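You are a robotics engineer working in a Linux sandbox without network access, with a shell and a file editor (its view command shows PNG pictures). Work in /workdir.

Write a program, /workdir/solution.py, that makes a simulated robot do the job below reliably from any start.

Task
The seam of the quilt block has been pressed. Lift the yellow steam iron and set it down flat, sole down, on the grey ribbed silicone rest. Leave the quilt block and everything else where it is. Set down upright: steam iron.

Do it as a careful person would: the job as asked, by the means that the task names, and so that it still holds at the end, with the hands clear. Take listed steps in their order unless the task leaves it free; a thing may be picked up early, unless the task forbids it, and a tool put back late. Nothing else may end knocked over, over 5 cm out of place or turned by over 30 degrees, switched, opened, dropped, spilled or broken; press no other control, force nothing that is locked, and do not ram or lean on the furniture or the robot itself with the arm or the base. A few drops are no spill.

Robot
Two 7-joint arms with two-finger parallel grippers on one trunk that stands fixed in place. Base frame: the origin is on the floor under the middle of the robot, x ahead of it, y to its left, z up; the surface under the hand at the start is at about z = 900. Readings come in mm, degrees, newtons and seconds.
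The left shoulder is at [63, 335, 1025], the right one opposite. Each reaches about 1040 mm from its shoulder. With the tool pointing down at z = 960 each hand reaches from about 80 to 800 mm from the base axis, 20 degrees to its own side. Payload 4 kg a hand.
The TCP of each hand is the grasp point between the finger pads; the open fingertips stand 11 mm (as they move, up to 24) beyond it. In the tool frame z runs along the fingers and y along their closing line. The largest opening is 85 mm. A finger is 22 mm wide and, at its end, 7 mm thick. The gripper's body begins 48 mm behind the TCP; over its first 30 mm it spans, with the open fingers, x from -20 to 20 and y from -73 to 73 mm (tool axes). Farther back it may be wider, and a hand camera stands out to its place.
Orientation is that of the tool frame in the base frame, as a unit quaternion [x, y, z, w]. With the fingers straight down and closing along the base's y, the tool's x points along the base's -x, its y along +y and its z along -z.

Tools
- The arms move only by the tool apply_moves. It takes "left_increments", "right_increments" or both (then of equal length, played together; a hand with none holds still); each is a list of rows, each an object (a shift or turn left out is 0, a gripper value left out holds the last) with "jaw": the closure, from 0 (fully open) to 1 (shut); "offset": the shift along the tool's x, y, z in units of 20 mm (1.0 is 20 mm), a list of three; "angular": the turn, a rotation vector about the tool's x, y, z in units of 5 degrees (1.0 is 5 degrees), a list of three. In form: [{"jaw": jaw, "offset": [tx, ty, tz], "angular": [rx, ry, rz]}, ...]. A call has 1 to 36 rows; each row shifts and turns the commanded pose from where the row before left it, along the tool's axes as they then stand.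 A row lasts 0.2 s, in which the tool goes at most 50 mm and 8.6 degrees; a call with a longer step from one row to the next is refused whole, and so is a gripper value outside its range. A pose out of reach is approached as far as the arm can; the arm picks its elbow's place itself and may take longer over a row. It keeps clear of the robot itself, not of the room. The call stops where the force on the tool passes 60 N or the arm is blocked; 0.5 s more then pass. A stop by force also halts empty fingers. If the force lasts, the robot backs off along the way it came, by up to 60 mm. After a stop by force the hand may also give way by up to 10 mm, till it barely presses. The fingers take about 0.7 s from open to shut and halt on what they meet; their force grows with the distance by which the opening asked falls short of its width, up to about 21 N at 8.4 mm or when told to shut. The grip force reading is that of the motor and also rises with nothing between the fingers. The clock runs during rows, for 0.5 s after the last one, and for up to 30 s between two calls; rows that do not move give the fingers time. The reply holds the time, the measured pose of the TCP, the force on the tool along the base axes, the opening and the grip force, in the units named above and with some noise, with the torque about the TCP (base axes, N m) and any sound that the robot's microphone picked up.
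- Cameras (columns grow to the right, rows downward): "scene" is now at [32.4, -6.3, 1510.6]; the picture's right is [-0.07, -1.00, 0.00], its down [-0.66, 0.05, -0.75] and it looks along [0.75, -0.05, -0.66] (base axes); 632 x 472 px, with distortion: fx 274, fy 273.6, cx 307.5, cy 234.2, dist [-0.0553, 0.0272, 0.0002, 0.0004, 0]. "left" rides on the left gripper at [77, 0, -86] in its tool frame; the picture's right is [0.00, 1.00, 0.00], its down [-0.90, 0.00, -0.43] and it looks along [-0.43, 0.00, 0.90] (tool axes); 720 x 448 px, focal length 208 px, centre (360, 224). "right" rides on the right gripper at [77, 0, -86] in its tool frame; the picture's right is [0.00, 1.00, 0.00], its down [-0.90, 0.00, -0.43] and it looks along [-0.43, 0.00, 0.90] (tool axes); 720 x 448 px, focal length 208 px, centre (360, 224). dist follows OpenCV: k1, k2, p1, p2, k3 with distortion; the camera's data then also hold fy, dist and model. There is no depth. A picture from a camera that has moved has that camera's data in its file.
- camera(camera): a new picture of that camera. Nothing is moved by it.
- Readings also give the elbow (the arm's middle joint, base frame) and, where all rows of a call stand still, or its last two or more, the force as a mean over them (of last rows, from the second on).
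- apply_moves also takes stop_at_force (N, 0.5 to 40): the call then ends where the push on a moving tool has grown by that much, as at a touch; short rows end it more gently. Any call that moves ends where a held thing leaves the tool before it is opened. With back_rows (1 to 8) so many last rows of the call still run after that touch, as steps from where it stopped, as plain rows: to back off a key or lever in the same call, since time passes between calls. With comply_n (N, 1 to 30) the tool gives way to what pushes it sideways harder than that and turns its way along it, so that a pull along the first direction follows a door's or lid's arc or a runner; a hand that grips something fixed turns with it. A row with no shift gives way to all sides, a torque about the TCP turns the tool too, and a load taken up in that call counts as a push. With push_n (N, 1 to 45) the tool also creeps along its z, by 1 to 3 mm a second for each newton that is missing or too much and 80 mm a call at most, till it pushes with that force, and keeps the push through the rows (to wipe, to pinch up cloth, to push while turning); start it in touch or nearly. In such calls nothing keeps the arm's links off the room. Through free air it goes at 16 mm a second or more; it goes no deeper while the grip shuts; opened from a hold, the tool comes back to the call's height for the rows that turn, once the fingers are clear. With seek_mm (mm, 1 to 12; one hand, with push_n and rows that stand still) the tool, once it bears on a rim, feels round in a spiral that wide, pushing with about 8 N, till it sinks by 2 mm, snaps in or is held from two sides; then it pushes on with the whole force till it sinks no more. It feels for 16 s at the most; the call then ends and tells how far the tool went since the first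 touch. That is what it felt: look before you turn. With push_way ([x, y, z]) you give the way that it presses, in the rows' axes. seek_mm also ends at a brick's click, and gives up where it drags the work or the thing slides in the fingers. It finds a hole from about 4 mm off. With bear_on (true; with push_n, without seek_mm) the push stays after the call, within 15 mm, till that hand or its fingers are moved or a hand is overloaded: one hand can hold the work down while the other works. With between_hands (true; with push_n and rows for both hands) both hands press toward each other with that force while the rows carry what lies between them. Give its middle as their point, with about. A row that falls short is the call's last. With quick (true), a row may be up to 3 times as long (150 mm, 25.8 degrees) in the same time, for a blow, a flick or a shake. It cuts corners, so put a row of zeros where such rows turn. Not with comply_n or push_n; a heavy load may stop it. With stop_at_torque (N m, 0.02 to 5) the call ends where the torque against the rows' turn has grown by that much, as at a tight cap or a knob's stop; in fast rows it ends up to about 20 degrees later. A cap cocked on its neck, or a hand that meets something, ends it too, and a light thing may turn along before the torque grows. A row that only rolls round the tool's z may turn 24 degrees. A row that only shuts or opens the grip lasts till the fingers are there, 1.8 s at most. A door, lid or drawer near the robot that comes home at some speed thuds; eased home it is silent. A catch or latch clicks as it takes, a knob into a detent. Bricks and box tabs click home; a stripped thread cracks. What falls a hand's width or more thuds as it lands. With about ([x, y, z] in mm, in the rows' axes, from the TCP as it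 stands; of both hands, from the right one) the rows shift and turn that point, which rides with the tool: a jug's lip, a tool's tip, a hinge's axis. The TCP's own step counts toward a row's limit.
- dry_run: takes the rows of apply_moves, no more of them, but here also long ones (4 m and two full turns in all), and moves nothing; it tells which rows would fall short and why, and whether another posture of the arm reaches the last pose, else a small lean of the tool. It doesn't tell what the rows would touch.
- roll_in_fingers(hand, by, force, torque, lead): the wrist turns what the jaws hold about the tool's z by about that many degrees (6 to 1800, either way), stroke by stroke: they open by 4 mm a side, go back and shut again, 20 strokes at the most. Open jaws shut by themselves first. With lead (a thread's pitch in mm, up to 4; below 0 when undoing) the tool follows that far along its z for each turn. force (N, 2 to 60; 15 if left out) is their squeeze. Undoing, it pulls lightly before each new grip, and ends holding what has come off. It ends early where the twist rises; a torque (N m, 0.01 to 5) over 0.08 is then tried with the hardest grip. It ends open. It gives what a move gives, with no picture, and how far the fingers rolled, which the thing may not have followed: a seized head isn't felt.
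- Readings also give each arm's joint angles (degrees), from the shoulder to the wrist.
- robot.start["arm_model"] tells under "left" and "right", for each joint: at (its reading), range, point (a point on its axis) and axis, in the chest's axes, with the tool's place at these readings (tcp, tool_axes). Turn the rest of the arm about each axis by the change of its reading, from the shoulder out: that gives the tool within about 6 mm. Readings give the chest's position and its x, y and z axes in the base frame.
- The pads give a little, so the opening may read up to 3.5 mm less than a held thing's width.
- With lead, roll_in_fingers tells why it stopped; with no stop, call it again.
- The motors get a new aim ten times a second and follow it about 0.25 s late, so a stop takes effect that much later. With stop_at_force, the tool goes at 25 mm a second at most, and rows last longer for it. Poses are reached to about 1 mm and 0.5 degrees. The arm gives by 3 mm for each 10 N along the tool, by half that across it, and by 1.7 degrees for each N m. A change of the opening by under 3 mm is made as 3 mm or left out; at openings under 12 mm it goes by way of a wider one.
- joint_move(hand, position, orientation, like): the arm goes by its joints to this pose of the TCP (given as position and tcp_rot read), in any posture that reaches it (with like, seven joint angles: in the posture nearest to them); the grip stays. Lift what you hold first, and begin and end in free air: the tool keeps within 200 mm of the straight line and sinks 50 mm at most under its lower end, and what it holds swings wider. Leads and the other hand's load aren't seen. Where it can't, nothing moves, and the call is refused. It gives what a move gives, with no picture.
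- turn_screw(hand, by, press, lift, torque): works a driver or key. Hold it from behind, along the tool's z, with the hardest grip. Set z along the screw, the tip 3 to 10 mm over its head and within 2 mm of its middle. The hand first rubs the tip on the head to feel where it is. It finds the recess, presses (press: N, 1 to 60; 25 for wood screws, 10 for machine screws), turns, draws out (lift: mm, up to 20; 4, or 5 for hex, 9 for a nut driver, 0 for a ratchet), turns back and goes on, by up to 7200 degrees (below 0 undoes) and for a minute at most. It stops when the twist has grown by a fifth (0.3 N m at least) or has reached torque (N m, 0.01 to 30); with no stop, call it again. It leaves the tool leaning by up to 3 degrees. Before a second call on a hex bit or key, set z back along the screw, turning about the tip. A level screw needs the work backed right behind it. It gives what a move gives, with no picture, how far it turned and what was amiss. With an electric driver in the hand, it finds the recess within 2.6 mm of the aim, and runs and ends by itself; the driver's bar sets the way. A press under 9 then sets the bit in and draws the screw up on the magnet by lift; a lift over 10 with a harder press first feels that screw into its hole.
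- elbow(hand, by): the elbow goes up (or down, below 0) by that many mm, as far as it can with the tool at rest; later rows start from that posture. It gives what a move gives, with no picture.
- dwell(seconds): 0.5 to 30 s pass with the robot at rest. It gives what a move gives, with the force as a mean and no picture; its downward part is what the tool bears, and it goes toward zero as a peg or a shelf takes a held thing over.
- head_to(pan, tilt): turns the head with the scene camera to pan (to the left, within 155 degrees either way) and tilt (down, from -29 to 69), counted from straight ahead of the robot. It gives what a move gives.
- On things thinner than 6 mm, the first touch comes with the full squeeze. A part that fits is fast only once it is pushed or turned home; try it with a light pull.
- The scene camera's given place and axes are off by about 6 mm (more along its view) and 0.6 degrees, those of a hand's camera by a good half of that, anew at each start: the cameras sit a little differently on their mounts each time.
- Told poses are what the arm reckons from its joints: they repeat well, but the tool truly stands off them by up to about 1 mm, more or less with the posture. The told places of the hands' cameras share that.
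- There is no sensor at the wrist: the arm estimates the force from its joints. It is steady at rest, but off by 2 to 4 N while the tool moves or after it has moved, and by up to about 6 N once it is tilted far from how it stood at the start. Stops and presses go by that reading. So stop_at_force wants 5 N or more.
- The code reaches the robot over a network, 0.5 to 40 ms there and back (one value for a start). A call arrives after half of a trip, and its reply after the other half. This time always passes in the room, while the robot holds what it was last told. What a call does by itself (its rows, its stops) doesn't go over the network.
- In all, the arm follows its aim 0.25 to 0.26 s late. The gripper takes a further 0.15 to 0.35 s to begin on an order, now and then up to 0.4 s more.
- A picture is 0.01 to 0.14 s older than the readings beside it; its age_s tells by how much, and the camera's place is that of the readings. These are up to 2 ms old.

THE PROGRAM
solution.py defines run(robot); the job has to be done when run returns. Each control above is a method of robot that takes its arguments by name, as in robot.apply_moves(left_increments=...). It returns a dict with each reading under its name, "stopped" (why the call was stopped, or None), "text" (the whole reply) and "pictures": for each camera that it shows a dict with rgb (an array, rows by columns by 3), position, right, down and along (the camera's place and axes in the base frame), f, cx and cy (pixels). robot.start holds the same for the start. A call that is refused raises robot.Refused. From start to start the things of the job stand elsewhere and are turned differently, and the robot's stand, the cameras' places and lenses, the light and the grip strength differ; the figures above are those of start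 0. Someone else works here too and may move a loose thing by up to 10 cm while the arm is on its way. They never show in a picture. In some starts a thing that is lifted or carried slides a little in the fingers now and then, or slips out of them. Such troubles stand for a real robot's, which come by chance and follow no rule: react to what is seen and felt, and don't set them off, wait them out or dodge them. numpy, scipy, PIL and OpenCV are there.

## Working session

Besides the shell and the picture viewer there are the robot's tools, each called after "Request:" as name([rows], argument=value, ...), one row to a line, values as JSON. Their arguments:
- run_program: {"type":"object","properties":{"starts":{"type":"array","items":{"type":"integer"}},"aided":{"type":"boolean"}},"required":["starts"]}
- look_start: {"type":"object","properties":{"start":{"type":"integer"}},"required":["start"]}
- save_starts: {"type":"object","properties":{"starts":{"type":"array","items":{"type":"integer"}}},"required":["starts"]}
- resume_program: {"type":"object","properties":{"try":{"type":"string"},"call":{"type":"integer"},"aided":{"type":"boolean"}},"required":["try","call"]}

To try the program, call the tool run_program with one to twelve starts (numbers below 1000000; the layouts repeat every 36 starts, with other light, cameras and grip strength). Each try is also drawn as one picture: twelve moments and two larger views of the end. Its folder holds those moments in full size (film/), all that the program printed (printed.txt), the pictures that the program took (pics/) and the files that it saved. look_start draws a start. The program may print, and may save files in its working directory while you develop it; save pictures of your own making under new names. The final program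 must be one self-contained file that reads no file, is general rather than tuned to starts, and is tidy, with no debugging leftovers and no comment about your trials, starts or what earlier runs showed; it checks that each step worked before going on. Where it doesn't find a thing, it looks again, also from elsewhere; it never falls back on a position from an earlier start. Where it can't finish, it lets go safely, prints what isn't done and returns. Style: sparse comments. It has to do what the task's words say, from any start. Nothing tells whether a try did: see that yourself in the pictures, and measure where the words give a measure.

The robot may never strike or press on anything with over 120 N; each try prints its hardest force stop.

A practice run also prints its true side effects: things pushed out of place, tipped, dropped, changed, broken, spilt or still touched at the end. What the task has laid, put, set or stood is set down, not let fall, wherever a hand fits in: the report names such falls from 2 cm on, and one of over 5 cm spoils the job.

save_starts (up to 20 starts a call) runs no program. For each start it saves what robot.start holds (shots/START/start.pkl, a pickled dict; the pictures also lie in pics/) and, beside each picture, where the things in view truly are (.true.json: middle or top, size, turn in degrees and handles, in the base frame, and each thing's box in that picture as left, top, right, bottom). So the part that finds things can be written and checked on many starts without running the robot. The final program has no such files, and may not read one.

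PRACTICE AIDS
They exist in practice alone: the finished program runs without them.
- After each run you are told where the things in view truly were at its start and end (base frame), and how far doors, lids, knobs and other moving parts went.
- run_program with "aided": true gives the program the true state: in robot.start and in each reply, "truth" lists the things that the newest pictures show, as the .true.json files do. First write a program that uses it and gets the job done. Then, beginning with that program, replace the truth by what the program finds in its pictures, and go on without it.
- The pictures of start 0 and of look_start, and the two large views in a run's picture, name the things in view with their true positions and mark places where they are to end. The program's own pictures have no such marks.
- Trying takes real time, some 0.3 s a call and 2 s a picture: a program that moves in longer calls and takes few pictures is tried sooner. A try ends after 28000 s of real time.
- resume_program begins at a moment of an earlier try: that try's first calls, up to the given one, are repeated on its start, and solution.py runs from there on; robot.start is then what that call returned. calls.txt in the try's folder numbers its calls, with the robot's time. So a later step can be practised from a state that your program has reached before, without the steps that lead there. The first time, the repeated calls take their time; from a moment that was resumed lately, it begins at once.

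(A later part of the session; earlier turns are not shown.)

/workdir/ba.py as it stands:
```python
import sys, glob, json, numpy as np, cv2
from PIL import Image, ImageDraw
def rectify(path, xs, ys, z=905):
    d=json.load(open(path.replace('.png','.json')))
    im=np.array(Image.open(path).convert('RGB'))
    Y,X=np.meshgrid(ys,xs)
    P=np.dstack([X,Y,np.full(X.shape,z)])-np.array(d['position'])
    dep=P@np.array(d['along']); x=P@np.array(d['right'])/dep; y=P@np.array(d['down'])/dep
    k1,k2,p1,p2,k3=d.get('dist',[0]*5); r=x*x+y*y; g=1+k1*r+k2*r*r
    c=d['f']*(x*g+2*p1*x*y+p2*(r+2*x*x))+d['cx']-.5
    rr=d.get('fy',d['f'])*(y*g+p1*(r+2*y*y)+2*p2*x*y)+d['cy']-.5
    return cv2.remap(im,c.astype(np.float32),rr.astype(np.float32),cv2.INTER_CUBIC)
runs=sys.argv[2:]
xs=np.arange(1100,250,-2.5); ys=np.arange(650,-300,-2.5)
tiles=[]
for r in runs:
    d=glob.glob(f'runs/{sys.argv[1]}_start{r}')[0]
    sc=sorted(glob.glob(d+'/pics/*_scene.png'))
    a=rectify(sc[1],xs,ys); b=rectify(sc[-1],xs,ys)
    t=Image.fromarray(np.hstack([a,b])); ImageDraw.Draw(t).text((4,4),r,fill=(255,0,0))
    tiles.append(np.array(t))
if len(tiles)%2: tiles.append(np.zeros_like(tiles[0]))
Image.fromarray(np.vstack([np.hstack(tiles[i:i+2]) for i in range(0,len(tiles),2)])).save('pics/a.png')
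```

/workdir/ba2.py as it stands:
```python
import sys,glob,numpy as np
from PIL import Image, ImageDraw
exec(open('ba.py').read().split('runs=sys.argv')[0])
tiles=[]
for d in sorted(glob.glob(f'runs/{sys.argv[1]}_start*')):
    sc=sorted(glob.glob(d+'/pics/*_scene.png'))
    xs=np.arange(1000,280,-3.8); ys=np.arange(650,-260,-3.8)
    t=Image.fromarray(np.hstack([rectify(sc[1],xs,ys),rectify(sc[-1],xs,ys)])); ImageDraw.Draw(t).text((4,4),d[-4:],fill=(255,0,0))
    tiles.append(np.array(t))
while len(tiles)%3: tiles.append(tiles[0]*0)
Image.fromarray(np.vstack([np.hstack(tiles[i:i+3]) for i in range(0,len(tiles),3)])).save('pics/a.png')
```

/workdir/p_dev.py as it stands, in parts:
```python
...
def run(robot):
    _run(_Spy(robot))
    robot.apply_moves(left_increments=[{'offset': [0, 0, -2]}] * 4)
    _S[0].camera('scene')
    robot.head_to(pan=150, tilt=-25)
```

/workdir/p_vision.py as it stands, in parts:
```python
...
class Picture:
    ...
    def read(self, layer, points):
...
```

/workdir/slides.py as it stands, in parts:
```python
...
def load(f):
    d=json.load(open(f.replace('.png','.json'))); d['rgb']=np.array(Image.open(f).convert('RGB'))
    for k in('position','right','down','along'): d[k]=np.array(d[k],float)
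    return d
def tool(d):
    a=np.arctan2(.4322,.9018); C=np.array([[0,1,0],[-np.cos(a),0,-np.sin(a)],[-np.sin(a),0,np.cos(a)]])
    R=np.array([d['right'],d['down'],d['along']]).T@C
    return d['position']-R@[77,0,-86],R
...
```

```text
truly, at the start (base frame, mm): steam iron middle [791.0, -90.0, 997.0], turned 52.0 degrees; silicone iron rest middle [364.0, 221.0, 903.0], turned -22.0 degrees; iron cord middle [569.0, 215.0, 921.0]; glue stick cap middle [590.0, -740.0, 982.0], turned -90.0 degrees; glue stick middle [590.0, -740.0, 942.0], turned -90.0 degrees; seam allowance ruler middle [623.0, -595.0, 904.0], turned -4.0 degrees; seam roller middle [623.0, -671.0, 914.0], turned 2.0 degrees; dark leafy fabric strip middle [634.0, -506.0, 905.0], its own corners [[568.0, -471.0, 904.0], [566.0, -507.0, 903.0], [700.0, -538.0, 903.0], [702.0, -502.0, 905.0]], 100% lying open; dark striped fabric strip middle [633.0, -501.0, 903.0], its own corners [[566.0, -468.0, 903.0], [565.0, -504.0, 903.0], [700.0, -532.0, 904.0], [701.0, -495.0, 904.0]], 100% lying open; thread tension dial middle [757.0, -496.0, 1140.0], turned to -0.0 degrees (shut -90.0, open 90.0); leaf print cotton middle [716.0, 419.0, 912.0], its own corners [[661.0, 376.0, 903.0], [687.0, 305.0, 905.0], [831.0, 403.0, 908.0], [718.0, 563.0, 900.0]], 52% lying open; plain fabric strip middle [636.0, -425.0, 905.0], its own corners [[578.0, -401.0, 907.0], [582.0, -436.0, 903.0], [694.0, -448.0, 903.0], [690.0, -411.0, 904.0]], 100% lying open; pale flowered fabric strip middle [635.0, -421.0, 904.0], its own corners [[577.0, -394.0, 904.0], [581.0, -431.0, 903.0], [692.0, -446.0, 903.0], [689.0, -408.0, 903.0]], 100% lying open; pale dotted fabric strip middle [633.0, -417.0, 903.0], its own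 corners [[579.0, -383.0, 903.0], [578.0, -420.0, 903.0], [687.0, -449.0, 903.0], [688.0, -411.0, 903.0]], 100% lying open
truly, at the end (base frame, mm): steam iron middle [366.0, 228.0, 977.0], turned -111.0 degrees; silicone iron rest middle [364.0, 221.0, 903.0], turned -22.0 degrees; iron heat dial middle [410.0, 343.0, 1053.0], turned to 0.0 degrees (shut 0.0, open 210.0); iron steam button middle [366.0, 198.0, 1042.0], slid to -0.0 (shut 0.0, open 4.0); iron spray button middle [346.0, 206.0, 1042.0], slid to -0.0 (shut 0.0, open 4.0); iron filler lid middle [333.0, 142.0, 1012.0], turned to -0.0 degrees (shut 0.0, open 88.0); iron cord middle [510.0, 530.0, 915.0]; leaf print cotton middle [716.0, 419.0, 912.0], its own corners [[661.0, 376.0, 903.0], [687.0, 305.0, 905.0], [831.0, 403.0, 908.0], [718.0, 563.0, 900.0]], 52% lying open; iron plug middle [700.0, 558.0, 955.0], turned 0.0 degrees
truly, parts that move: thread tension dial turns from -90 (shut) to 90 (open) degrees: -0 at the start, -0 to -0 on the way, -0 at the end; presser foot lever turns from 0 (shut) to 50 (open) degrees: 49.4 at the start, 49.4 to 49.4 on the way, 49.4 at the end; iron heat dial turns from 0 (shut) to 210 (open) degrees: 0 at the start, 0 to 0 on the way, 0 at the end; iron steam button slides from 0 (shut) to 4 (open) mm: -0 at the start, -0 to -0 on the way, -0 at the end; iron spray button slides from 0 (shut) to 4 (open) mm: -0 at the start, -0 to -0 on the way, -0 at the end; iron filler lid turns from 0 (shut) to 88 (open) degrees: -0 at the start, -0 to -0 on the way, -0 at the end; bobbin cover slides from 0 (shut) to 45 (open) mm: 0 at the start, 0 to 0 on the way, 0 at the end
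The iron stands flat on its rest.

start 2047: the program ran to its end; ended at 98 s after 64 calls; force stops 0; side effects: none; picture: runs/038_start2047/film.png
truly, at the start (base frame, mm): steam iron middle [791.0, -140.0, 997.0], turned 52.0 degrees; silicone iron rest middle [355.0, 145.0, 903.0], turned -143.0 degrees; iron cord middle [569.0, 165.0, 921.0]
truly, at the end (base frame, mm): steam iron middle [346.0, 156.0, 977.0], turned -53.0 degrees; silicone iron rest middle [355.0, 145.0, 903.0], turned -143.0 degrees; iron heat dial middle [271.0, 254.0, 1053.0], turned to 0.0 degrees (shut 0.0, open 210.0); iron filler lid middle [401.0, 83.0, 1012.0], turned to -0.0 degrees (shut 0.0, open 88.0); iron cord middle [429.0, 483.0, 917.0]; iron steam button middle [371.0, 140.0, 1042.0], slid to -0.0 (shut 0.0, open 4.0); sewn centre patches middle [783.0, -81.0, 926.0], its own corners [[749.0, -55.0, 926.0], [760.0, -118.0, 926.0], [817.0, -108.0, 926.0], [807.0, -45.0, 926.0]], 100% lying open; iron spray button middle [354.0, 128.0, 1042.0], slid to -0.0 (shut 0.0, open 4.0); started quilt block middle [802.0, -91.0, 926.0], its own corners [[700.0, -18.0, 926.0], [729.0, -193.0, 926.0], [904.0, -164.0, 930.0], [875.0, 11.0, 926.0]], 100% lying open; sewn leaf patch middle [826.0, -75.0, 926.0], its own corners [[808.0, -45.0, 926.0], [818.0, -108.0, 926.0], [844.0, -104.0, 926.0], [833.0, -41.0, 926.0]], 100% lying open; pressing board middle [834.0, -10.0, 914.0], turned -91.0 degrees; checked fabric strip middle [633.0, -382.0, 903.0], its own corners [[588.0, -351.0, 903.0], [588.0, -389.0, 903.0], [679.0, -410.0, 903.0], [678.0, -373.0, 903.0]], 100% lying open; flowered fabric strip middle [634.0, -387.0, 904.0], its own corners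 [[589.0, -357.0, 904.0], [590.0, -394.0, 904.0], [680.0, -415.0, 903.0], [679.0, -378.0, 903.0]], 100% lying open; dotted fabric strip middle [636.0, -390.0, 906.0], its own corners [[587.0, -367.0, 906.0], [592.0, -402.0, 903.0], [685.0, -413.0, 904.0], [679.0, -376.0, 903.0]], 100% lying open
truly, parts that move: thread tension dial turns from -90 (shut) to 90 (open) degrees: -0 at the start, -0 to -0 on the way, -0 at the end; presser foot lever turns from 0 (shut) to 50 (open) degrees: 49.4 at the start, 49.4 to 49.4 on the way, 49.4 at the end; iron heat dial turns from 0 (shut) to 210 (open) degrees: 0 at the start, 0 to 0 on the way, 0 at the end; needle bar slides from 0 (shut) to 24 (open) mm: 0.1 at the start, 0.1 to 0.1 on the way, 0.1 at the end; bobbin cover slides from 0 (shut) to 45 (open) mm: 0 at the start, 0 to 0 on the way, 0 at the end; iron steam button slides from 0 (shut) to 4 (open) mm: -0 at the start, -0 to -0 on the way, -0 at the end; iron spray button slides from 0 (shut) to 4 (open) mm: -0 at the start, -0 to -0 on the way, -0 at the end; iron filler lid turns from 0 (shut) to 88 (open) degrees: -0 at the start, -0 to -0 on the way, -0 at the end
The iron stands flat on its rest.

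start 2048: the program ran to its end; ended at 95 s after 62 calls; force stops 0; side effects: none; picture: runs/038_start2048/film.png
truly, at the start (base frame, mm): steam iron middle [791.0, -140.0, 997.0], turned 52.0 degrees; silicone iron rest middle [394.0, 86.0, 903.0], turned 8.0 degrees; iron cord middle [569.0, 165.0, 921.0]; iron heat dial middle [714.0, -237.0, 1073.0], turned to 0.0 degrees (shut 0.0, open 210.0); iron steam button middle [800.0, -112.0, 1063.0], slid to -0.0 (shut 0.0, open 4.0); leaf print cotton middle [716.0, 369.0, 912.0], its own corners [[661.0, 326.0, 903.0], [687.0, 255.0, 905.0], [831.0, 353.0, 908.0], [718.0, 513.0, 900.0]], 52% lying open; sewn centre patches middle [783.0, -81.0, 926.0], its own corners [[749.0, -55.0, 926.0], [760.0, -118.0, 926.0], [817.0, -108.0, 926.0], [807.0, -45.0, 926.0]], 100% lying open; iron spray button middle [816.0, -125.0, 1063.0], slid to -0.0 (shut 0.0, open 4.0)
truly, at the end (base frame, mm): steam iron middle [389.0, 100.0, 977.0], turned -82.0 degrees; silicone iron rest middle [394.0, 86.0, 903.0], turned 9.0 degrees; iron heat dial middle [371.0, 223.0, 1053.0], turned to 0.0 degrees (shut 0.0, open 210.0); iron cord middle [469.0, 434.0, 919.0]; iron filler lid middle [403.0, 10.0, 1012.0], turned to -0.0 degrees (shut 0.0, open 88.0); iron steam button middle [404.0, 75.0, 1042.0], slid to -0.0 (shut 0.0, open 4.0); iron spray button middle [383.0, 72.0, 1042.0], slid to -0.0 (shut 0.0, open 4.0); checked fabric strip middle [633.0, -382.0, 903.0], its own corners [[588.0, -351.0, 903.0], [588.0, -389.0, 903.0], [679.0, -410.0, 903.0], [678.0, -373.0, 903.0]], 100% lying open; flowered fabric strip middle [634.0, -387.0, 904.0], its own corners [[589.0, -357.0, 904.0], [590.0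, -394.0, 904.0], [680.0, -415.0, 903.0], [679.0, -378.0, 903.0]], 100% lying open; dotted fabric strip middle [636.0, -390.0, 906.0], its own corners [[587.0, -367.0, 906.0], [592.0, -402.0, 903.0], [685.0, -413.0, 904.0], [679.0, -376.0, 903.0]], 100% lying open; iron plug middle [700.0, 508.0, 955.0], turned 0.0 degrees; sewn centre patches middle [783.0, -81.0, 926.0], its own corners [[749.0, -55.0, 926.0], [760.0, -118.0, 926.0], [817.0, -108.0, 926.0], [807.0, -45.0, 926.0]], 100% lying open; started quilt block middle [802.0, -91.0, 926.0], its own corners [[700.0, -18.0, 926.0], [729.0, -193.0, 926.0], [904.0, -164.0, 930.0], [875.0, 11.0, 926.0]], 100% lying open; leaf print cotton middle [716.0, 369.0, 912.0], its own corners [[661.0, 326.0, 903.0], [687.0, 255.0, 905.0], [831.0, 353.0, 908.0], [718.0, 513.0, 900.0]], 52% lying open; sewn leaf patch middle [826.0, -75.0, 926.0], its own corners [[808.0, -45.0, 926.0], [818.0, -108.0, 926.0], [844.0, -104.0, 926.0], [833.0, -41.0, 926.0]], 100% lying open; pale dotted fabric strip middle [633.0, -467.0, 903.0], its own corners [[579.0, -433.0, 903.0], [578.0, -470.0, 903.0], [687.0, -499.0, 903.0], [688.0, -461.0, 903.0]], 100% lying open
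truly, parts that move: iron heat dial turns from 0 (shut) to 210 (open) degrees: 0 at the start, 0 to 0 on the way, 0 at the end; iron steam button slides from 0 (shut) to 4 (open) mm: -0 at the start, -0 to -0 on the way, -0 at the end; iron spray button slides from 0 (shut) to 4 (open) mm: -0 at the start, -0 to -0 on the way, -0 at the end; thread tension dial turns from -90 (shut) to 90 (open) degrees: -0 at the start, -0 to -0 on the way, -0 at the end; iron filler lid turns from 0 (shut) to 88 (open) degrees: -0 at the start, -0 to -0 on the way, -0 at the end; bobbin cover slides from 0 (shut) to 45 (open) mm: 0 at the start, 0 to 0 on the way, 0 at the end
The iron stands flat on its rest.

start 2049: the program ran to its end; ended at 136 s after 101 calls; force stops 0; side effects: none; picture: runs/038_start2049/film.png
truly, at the start (base frame, mm): steam iron middle [841.0, -140.0, 997.0], turned 52.0 degrees; silicone iron rest middle [411.0, 211.0, 903.0], turned 6.0 degrees; iron cord middle [619.0, 165.0, 921.0]; iron heat dial middle [764.0, -237.0, 1073.0], turned to 0.0 degrees (shut 0.0, open 210.0); checked fabric strip middle [683.0, -382.0, 903.0], its own corners [[638.0, -351.0, 903.0], [638.0, -389.0, 903.0], [729.0, -410.0, 903.0], [728.0, -373.0, 903.0]], 100% lying open; flowered fabric strip middle [685.0, -387.0, 904.0], its own corners [[639.0, -357.0, 904.0], [640.0, -394.0, 904.0], [730.0, -415.0, 903.0], [729.0, -378.0, 903.0]], 100% lying open; dotted fabric strip middle [686.0, -390.0, 906.0], its own corners [[637.0, -366.0, 906.0], [643.0, -402.0, 903.0], [735.0, -413.0, 904.0], [729.0, -376.0, 903.0]], 100% lying open; iron steam button middle [850.0, -112.0, 1063.0], slid to -0.0 (shut 0.0, open 4.0); pale dotted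 fabric strip middle [683.0, -467.0, 903.0], its own corners [[630.0, -433.0, 903.0], [628.0, -470.0, 903.0], [737.0, -498.0, 903.0], [738.0, -461.0, 903.0]], 100% lying open; leaf print cotton middle [766.0, 369.0, 912.0], its own corners [[711.0, 326.0, 903.0], [737.0, 255.0, 905.0], [881.0, 353.0, 908.0], [768.0, 513.0, 900.0]], 52% lying open; pale flowered fabric strip middle [685.0, -471.0, 904.0], its own corners [[628.0, -444.0, 904.0], [631.0, -481.0, 903.0], [742.0, -495.0, 903.0], [739.0, -458.0, 903.0]], 100% lying open
truly, at the end (base frame, mm): steam iron middle [409.0, 223.0, 977.0], turned -84.0 degrees; silicone iron rest middle [410.0, 211.0, 903.0], turned 6.0 degrees; iron heat dial middle [395.0, 346.0, 1053.0], turned to 0.0 degrees (shut 0.0, open 210.0); iron cord middle [562.0, 437.0, 920.0]; iron filler lid middle [419.0, 131.0, 1012.0], turned to -0.0 degrees (shut 0.0, open 88.0); iron steam button middle [422.0, 197.0, 1042.0], slid to -0.0 (shut 0.0, open 4.0); iron spray button middle [401.0, 194.0, 1042.0], slid to -0.0 (shut 0.0, open 4.0); iron plug middle [750.0, 508.0, 955.0], turned 0.0 degrees; sewn centre patches middle [833.0, -81.0, 926.0], its own corners [[799.0, -55.0, 926.0], [810.0, -117.0, 926.0], [867.0, -108.0, 926.0], [857.0, -45.0, 926.0]], 100% lying open; started quilt block middle [852.0, -91.0, 926.0], its own corners [[750.0, -17.0, 926.0], [779.0, -193.0, 926.0], [954.0, -164.0, 930.0], [925.0, 12.0, 926.0]], 100% lying open; leaf print cotton middle [766.0, 369.0, 912.0], its own corners [[711.0, 326.0, 903.0], [737.0, 255.0, 905.0], [881.0, 353.0, 908.0], [768.0, 513.0, 900.0]], 52% lying open; sewn leaf patch middle [876.0, -74.0, 926.0], its own corners [[858.0, -45.0, 926.0], [868.0, -108.0, 926.0], [894.0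, -104.0, 926.0], [883.0, -41.0, 926.0]], 100% lying open; pressing board middle [884.0, -10.0, 914.0], turned -91.0 degrees; checked fabric strip middle [683.0, -382.0, 903.0], its own corners [[638.0, -351.0, 903.0], [638.0, -389.0, 903.0], [729.0, -410.0, 903.0], [728.0, -373.0, 903.0]], 100% lying open; flowered fabric strip middle [685.0, -387.0, 904.0], its own corners [[639.0, -357.0, 904.0], [640.0, -394.0, 904.0], [730.0, -415.0, 903.0], [729.0, -378.0, 903.0]], 100% lying open; dotted fabric strip middle [686.0, -390.0, 906.0], its own corners [[637.0, -366.0, 906.0], [643.0, -402.0, 903.0], [735.0, -413.0, 904.0], [729.0, -376.0, 903.0]], 100% lying open
truly, parts that move: iron heat dial turns from 0 (shut) to 210 (open) degrees: 0 at the start, 0 to 0 on the way, 0 at the end; iron steam button slides from 0 (shut) to 4 (open) mm: -0 at the start, -0 to -0 on the way, -0 at the end; thread tension dial turns from -90 (shut) to 90 (open) degrees: -0 at the start, -0 to -0 on the way, -0 at the end; iron spray button slides from 0 (shut) to 4 (open) mm: -0 at the start, -0 to -0 on the way, -0 at the end; iron filler lid turns from 0 (shut) to 88 (open) degrees: -0 at the start, -0 to -0 on the way, -0 at the end; bobbin cover slides from 0 (shut) to 45 (open) mm: 0 at the start, 0 to 0 on the way, 0 at the end
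The iron stands flat on its rest.

start 2050: the program ran to its end; ended at 138 s after 93 calls; force stops 0; side effects: none; picture: runs/038_start2050/film.png
truly, at the start (base frame, mm): steam iron middle [891.0, -40.0, 997.0], turned 52.0 degrees; silicone iron rest middle [484.0, 195.0, 903.0], turned -11.0 degrees; iron cord middle [669.0, 265.0, 921.0]; iron heat dial middle [814.0, -137.0, 1073.0], turned to 0.0 degrees (shut 0.0, open 210.0); checked fabric strip middle [733.0, -282.0, 903.0], its own corners [[688.0, -251.0, 903.0], [688.0, -289.0, 903.0], [779.0, -310.0, 903.0], [778.0, -273.0, 903.0]], 100% lying open; flowered fabric strip middle [734.0, -287.0, 904.0], its own corners [[689.0, -257.0, 904.0], [690.0, -294.0, 904.0], [780.0, -315.0, 903.0], [779.0, -278.0, 903.0]], 100% lying open; dotted fabric strip middle [736.0, -290.0, 906.0], its own corners [[687.0, -267.0, 906.0], [692.0, -302.0, 903.0], [785.0, -313.0, 904.0], [779.0, -276.0, 903.0]], 100% lying open; pale dotted fabric strip middle [733.0, -367.0, 903.0], its own corners [[679.0, -333.0, 903.0], [678.0, -370.0, 903.0], [787.0, -399.0, 903.0], [788.0, -361.0, 903.0]], 100% lying open; pale flowered fabric strip middle [735.0, -371.0, 904.0], its own corners [[677.0, -344.0, 904.0], [681.0, -381.0, 903.0], [792.0, -396.0, 903.0], [789.0, -358.0, 903.0]], 100% lying open; plain fabric strip middle [736.0, -375.0, 905.0], its own corners [[678.0, -351.0, 907.0], [682.0, -386.0, 903.0], [794.0, -398.0, 903.0], [790.0, -361.0, 904.0]], 100% lying open
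truly, at the end (base frame, mm): steam iron middle [484.0, 207.0, 977.0], turned -100.0 degrees; silicone iron rest middle [484.0, 195.0, 903.0], turned -10.0 degrees; iron heat dial middle [506.0, 328.0, 1053.0], turned to 0.0 degrees (shut 0.0, open 210.0); iron cord middle [628.0, 436.0, 921.0]; iron filler lid middle [468.0, 117.0, 1012.0], turned to -0.0 degrees (shut 0.0, open 88.0); iron steam button middle [490.0, 178.0, 1042.0], slid to -0.0 (shut 0.0, open 4.0); iron spray button middle [469.0, 182.0, 1042.0], slid to -0.0 (shut 0.0, open 4.0); leaf print cotton middle [816.0, 469.0, 912.0], its own corners [[761.0, 426.0, 903.0], [787.0, 355.0, 905.0], [931.0, 453.0, 908.0], [818.0, 613.0, 900.0]], 52% lying open; iron plug middle [800.0, 608.0, 955.0], turned 0.0 degrees; checked fabric strip middle [733.0, -282.0, 903.0], its own corners [[688.0, -251.0, 903.0], [688.0, -289.0, 903.0], [779.0, -310.0, 903.0], [778.0, -273.0, 903.0]], 100% lying open; flowered fabric strip middle [734.0, -287.0, 904.0], its own corners [[689.0, -257.0, 904.0], [690.0, -294.0, 904.0], [780.0, -315.0, 903.0], [779.0, -278.0, 903.0]], 100% lying open; dotted fabric strip middle [736.0, -290.0, 906.0], its own corners [[687.0, -267.0, 906.0], [692.0, -302.0, 903.0], [785.0, -313.0, 904.0], [779.0, -276.0, 903.0]], 100% lying open; pale dotted fabric strip middle [733.0, -367.0, 903.0], its own corners [[679.0, -333.0, 903.0], [678.0, -370.0, 903.0], [787.0, -399.0, 903.0], [788.0, -361.0, 903.0]], 100% lying open; pale flowered fabric strip middle [735.0, -371.0, 904.0], its own corners [[677.0, -344.0, 904.0], [681.0, -381.0, 903.0], [792.0, -396.0, 903.0], [789.0, -358.0, 903.0]], 100% lying open; plain fabric strip middle [736.0, -375.0, 905.0], its own corners [[678.0, -351.0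, 907.0], [682.0, -386.0, 903.0], [794.0, -398.0, 903.0], [790.0, -361.0, 904.0]], 100% lying open; sewn centre patches middle [883.0, 19.0, 926.0], its own corners [[849.0, 45.0, 926.0], [860.0, -18.0, 926.0], [917.0, -8.0, 926.0], [907.0, 55.0, 926.0]], 100% lying open
truly, parts that move: iron heat dial turns from 0 (shut) to 210 (open) degrees: 0 at the start, 0 to 0 on the way, 0 at the end; thread tension dial turns from -90 (shut) to 90 (open) degrees: -0 at the start, -0 to -0 on the way, -0 at the end; iron steam button slides from 0 (shut) to 4 (open) mm: -0 at the start, -0 to -0 on the way, -0 at the end; iron spray button slides from 0 (shut) to 4 (open) mm: -0 at the start, -0 to -0 on the way, -0 at the end; iron filler lid turns from 0 (shut) to 88 (open) degrees: -0 at the start, -0 to -0 on the way, -0 at the end; bobbin cover slides from 0 (shut) to 45 (open) mm: 0 at the start, 0 to 0 on the way, 0 at the end
The iron stands flat on its rest.

start 2051: the program ran to its end; ended at 103 s after 67 calls; force stops 0; side effects: none; picture: runs/038_start2051/film.png
truly, at the start (base frame, mm): steam iron middle [891.0, -90.0, 997.0], turned 52.0 degrees; silicone iron rest middle [441.0, 184.0, 903.0], turned 15.0 degrees; iron heat dial middle [814.0, -187.0, 1073.0], turned to 0.0 degrees (shut 0.0, open 210.0); flowered fabric strip middle [735.0, -337.0, 904.0], its own corners [[689.0, -307.0, 904.0], [690.0, -344.0, 904.0], [780.0, -365.0, 903.0], [779.0, -328.0, 903.0]], 100% lying open; dotted fabric strip middle [736.0, -340.0, 906.0], its own corners [[687.0, -316.0, 906.0], [693.0, -352.0, 903.0], [785.0, -363.0, 904.0], [779.0, -326.0, 903.0]], 100% lying open; iron cord middle [669.0, 215.0, 921.0]
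truly, at the end (base frame, mm): steam iron middle [438.0, 195.0, 977.0], turned -75.0 degrees; silicone iron rest middle [441.0, 184.0, 903.0], turned 15.0 degrees; iron heat dial middle [406.0, 315.0, 1053.0], turned to 0.0 degrees (shut 0.0, open 210.0); iron cord middle [538.0, 515.0, 920.0]; iron filler lid middle [462.0, 107.0, 1012.0], turned to -0.0 degrees (shut 0.0, open 88.0); iron steam button middle [455.0, 172.0, 1042.0], slid to -0.0 (shut 0.0, open 4.0); iron spray button middle [435.0, 166.0, 1042.0], slid to -0.0 (shut 0.0, open 4.0); sewn centre patches middle [883.0, -31.0, 926.0], its own corners [[849.0, -5.0, 926.0], [860.0, -67.0, 926.0], [917.0, -58.0, 926.0], [907.0, 5.0, 926.0]], 100% lying open; started quilt block middle [902.0, -41.0, 926.0], its own corners [[800.0, 33.0, 926.0], [829.0, -143.0, 926.0], [1004.0, -114.0, 930.0], [975.0, 62.0, 926.0]], 100% lying open; checked fabric strip middle [733.0, -332.0, 903.0], its own corners [[688.0, -301.0, 903.0], [688.0, -339.0, 903.0], [779.0, -360.0, 903.0], [778.0, -323.0, 903.0]], 100% lying open; flowered fabric strip middle [735.0, -337.0, 904.0], its own corners [[689.0, -307.0, 904.0], [690.0, -344.0, 904.0], [780.0, -365.0, 903.0], [779.0, -328.0, 903.0]], 100% lying open; dotted fabric strip middle [736.0, -340.0, 906.0], its own corners [[687.0, -316.0, 906.0], [693.0, -352.0, 903.0], [785.0, -363.0, 904.0], [779.0, -326.0, 903.0]], 100% lying open; iron plug middle [800.0, 558.0, 955.0], turned 0.0 degrees; sewn leaf patch middle [926.0, -24.0, 926.0], its own corners [[908.0, 5.0, 926.0], [918.0, -58.0, 926.0], [944.0, -54.0, 926.0], [933.0, 9.0, 926.0]], 100% lying open; pressing board middle [934.0, 40.0, 914.0], turned -91.0 degrees; leaf print cotton middle [816.0, 419.0, 912.0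], its own corners [[761.0, 376.0, 903.0], [787.0, 305.0, 905.0], [931.0, 403.0, 908.0], [818.0, 563.0, 900.0]], 52% lying open
truly, parts that move: iron heat dial turns from 0 (shut) to 210 (open) degrees: 0 at the start, 0 to 0 on the way, 0 at the end; thread tension dial turns from -90 (shut) to 90 (open) degrees: -0 at the start, -0 to -0 on the way, -0 at the end; iron steam button slides from 0 (shut) to 4 (open) mm: -0 at the start, -0 to -0 on the way, -0 at the end; iron filler lid turns from 0 (shut) to 88 (open) degrees: -0 at the start, -0 to -0 on the way, -0 at the end; bobbin cover slides from 0 (shut) to 45 (open) mm: 0 at the start, 0 to 0 on the way, 0 at the end; iron spray button slides from 0 (shut) to 4 (open) mm: -0 at the start, -0 to -0 on the way, -0 at the end
The iron stands flat on its rest.
```

```bash
cd /workdir; python3 ba2.py 038; python3 slides.py 038_; md5sum solution.py runs/038_start2051/solution.py
```

```text
2040 regrips 1 r21 r4 r3
2041 regrips 1 r7 r12 l1 l1
2042 regrips 0 r-8 r-12 r-9
2043 regrips 0 r-2 r-8 r-7
2044 regrips 0 r9 r14
2045 regrips 1 r49 r8 r15
2046 regrips 0 r-1 r5 l3 l1
2047 regrips 0 r10 r8
2048 regrips 0 r-4 r-4
2049 regrips 1 r15 r11 r20 r4 r-5 r2 r-4 r12
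2050 regrips 1 r0 r-5 r-5 r23 r-2 r0 r1
2051 regrips 0 r5 r-1 r12
e3b41b41cd02ea6ad7a885b0414fca42  solution.py
e3b41b41cd02ea6ad7a885b0414fca42  runs/038_start2051/solution.py
```

View /workdir/pics/a.png

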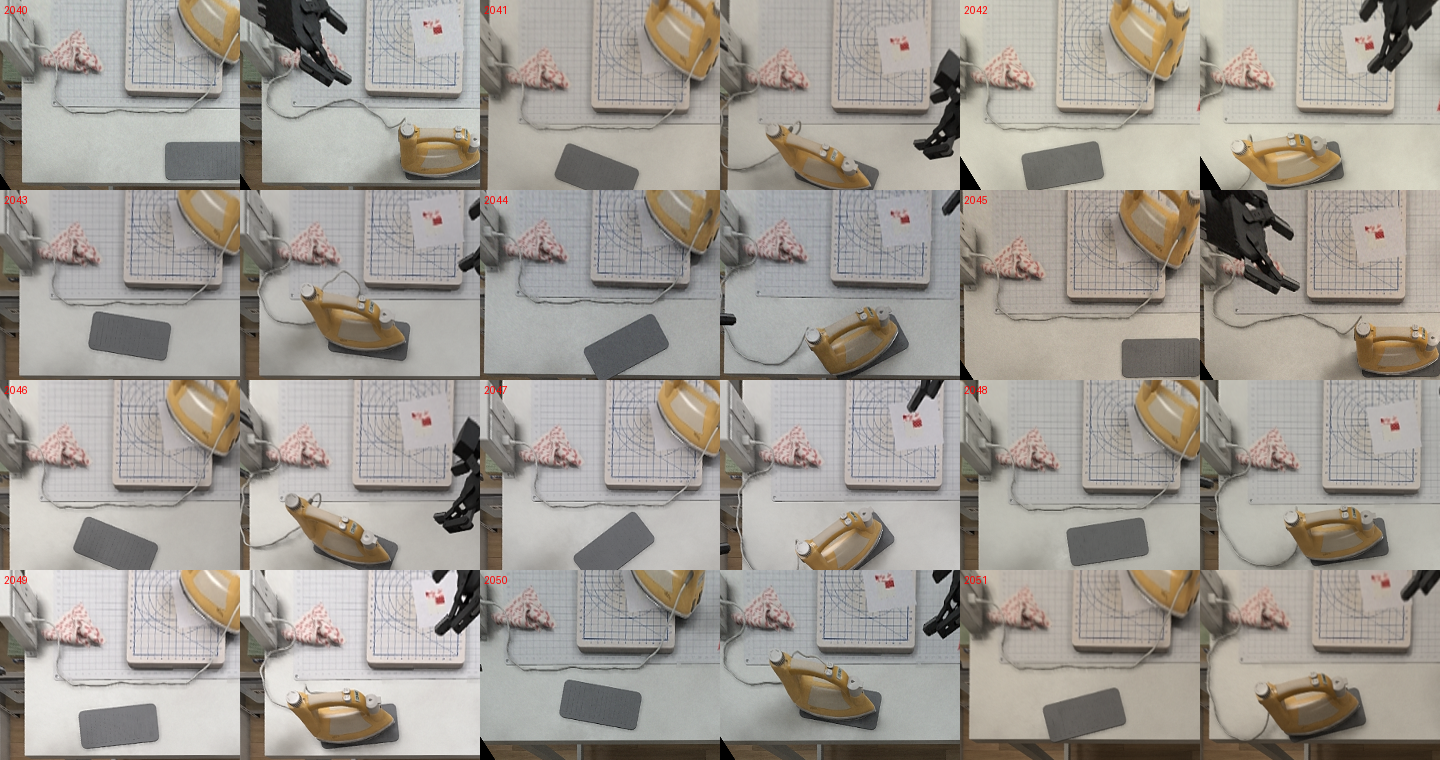

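```bash
cd /workdir; for s in 2045 2041; do ls runs/038_start$s/pics/*.png | xargs -n1 basename | sed 's/.png//' | tr '\n' ' '; echo; done; sed -n 14,45p runs/038_start2045/calls.txt | tr '\n' ';' | sed 's/apply_moves/m/g'; echo; python3 - <<'E'
import glob,sys,numpy as np
from PIL import Image,ImageDraw
sys.argv=['x']; exec(open('slides.py').read())
ims=[]
for s in (2045,2041):
    fs=[f for f in sorted(glob.glob(f'runs/038_start{s}/pics/*.png'))[3:] if 'right' in f][:7]
    for f in fs:
        t,R=tool(load(f)); print(s,f[-13:],t.round(0))
fs=sorted(glob.glob('runs/038_start2045/pics/*.png'))[6:12]
for f in fs:
    im=Image.open(f).convert('RGB').resize((420,290)); ImageDraw.Draw(im).text((4,4),f[-13:],fill=(255,0,0)); ims.append(np.array(im))
Image.fromarray(np.vstack([np.hstack(ims[:3]),np.hstack(ims[3:])])).save('pics/a.png')
E
```

```text
000_left 000_right 000_scene 005_scene 007_scene 013_right 017_right 022_scene 023_right 028_right 030_right 034_right 055_scene 056_right 057_scene 058_left 068_scene 069_right 070_scene 071_left 077_right 082_scene 083_scene 084_left 085_right 
000_left 000_right 000_scene 006_scene 008_scene 013_right 017_right 025_right 027_right 031_right 054_scene 055_right 056_scene 057_left 073_scene 074_right 075_scene 076_left 082_right 087_scene 088_scene 089_left 090_right 093_left 097_left 100_scene 101_left 104_scene 105_left 106_scene 107_right 113_left 116_scene 117_scene 118_left 119_right 
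14 31.9 s m;15 35.9 s m;16 37.2 s m;17 37.2 s camera;18 37.2 s camera;19 38.7 s m;20 41.4 s m;21 43.1 s m;22 43.1 s camera;23 44.1 s m;24 44.1 s camera;25 45.5 s m;26 48.3 s m;27 48.3 s camera;28 50.5 s m;29 52.6 s m;30 54.6 s m;31 56.7 s m;32 58.0 s m;33 59.5 s m;34 61.5 s m;35 62.8 s m;36 64.1 s m;37 65.6 s m;38 67.0 s m;39 69.1 s m;40 70.5 s m;41 71.6 s m;42 72.5 s m;43 73.2 s m;44 73.3 s camera;45 73.3 s camera;
2045 013_right.png [ 748. -129. 1138.]
2045 017_right.png [ 782. -105. 1049.]
2045 023_right.png [ 665. -104. 1092.]
2045 028_right.png [ 640. -135. 1158.]
2045 030_right.png [ 648. -139. 1136.]
2045 034_right.png [ 677. -100. 1051.]
2045 056_right.png [ 470. -264. 1084.]
2041 013_right.png [ 747. -145. 1133.]
2041 017_right.png [ 778. -101. 1047.]
2041 025_right.png [ 647. -131. 1155.]
2041 027_right.png [ 673. -138. 1133.]
2041 031_right.png [ 699.  -98. 1047.]
2041 055_right.png [ 389. -236. 1084.]
2041 074_right.png [ 357.  245. 1051.]
```

View /workdir/pics/a.png

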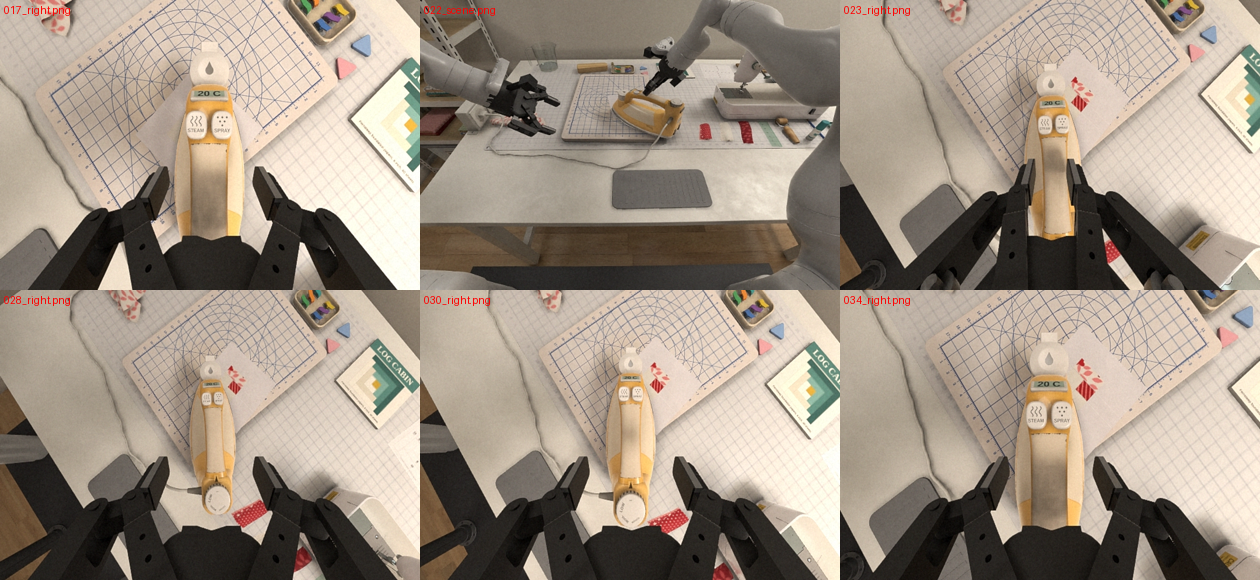

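```bash
cd /workdir; ls runs/038_start2041/film | tr '\n' ' '; sed -n 12,24p runs/038_start2041/calls.txt | tr '\n' ';'; python3 - <<'E'
import glob,numpy as np
from PIL import Image,ImageDraw
d='runs/038_start2041/'
fs=[d+'pics/017_right.png',sorted(glob.glob(d+'film/*.png'))[3],d+'pics/025_right.png']
ims=[]
for f in fs:
    im=Image.open(f).convert('RGB').resize((420,290)); ImageDraw.Draw(im).text((4,4),f[-13:],fill=(255,0,0)); ims.append(np.array(im))
Image.fromarray(np.hstack(ims)).save('pics/a.png')
E
```

```text
00_0s.png 01_11s.png 02_27s.png 03_45s.png 04_63s.png 05_72s.png 06_85s.png 07_92s.png 08_111s.png 09_127s.png 10_138s.png 11_145s.png 12 26.9 s apply_moves;13 27.0 s camera;14 29.3 s apply_moves;15 33.4 s apply_moves;16 34.8 s apply_moves;17 37.6 s apply_moves;18 39.3 s apply_moves;19 39.3 s camera;20 40.6 s apply_moves;21 40.6 s camera;22 42.0 s apply_moves;23 44.9 s apply_moves;24 44.9 s camera;
```

View /workdir/pics/a.png

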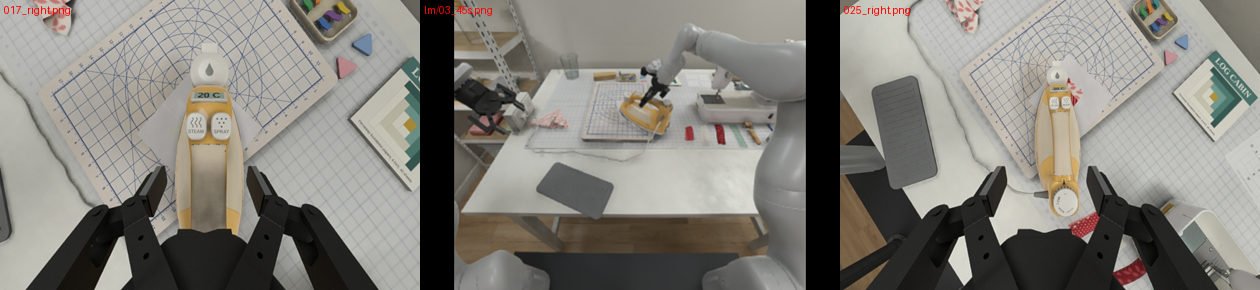

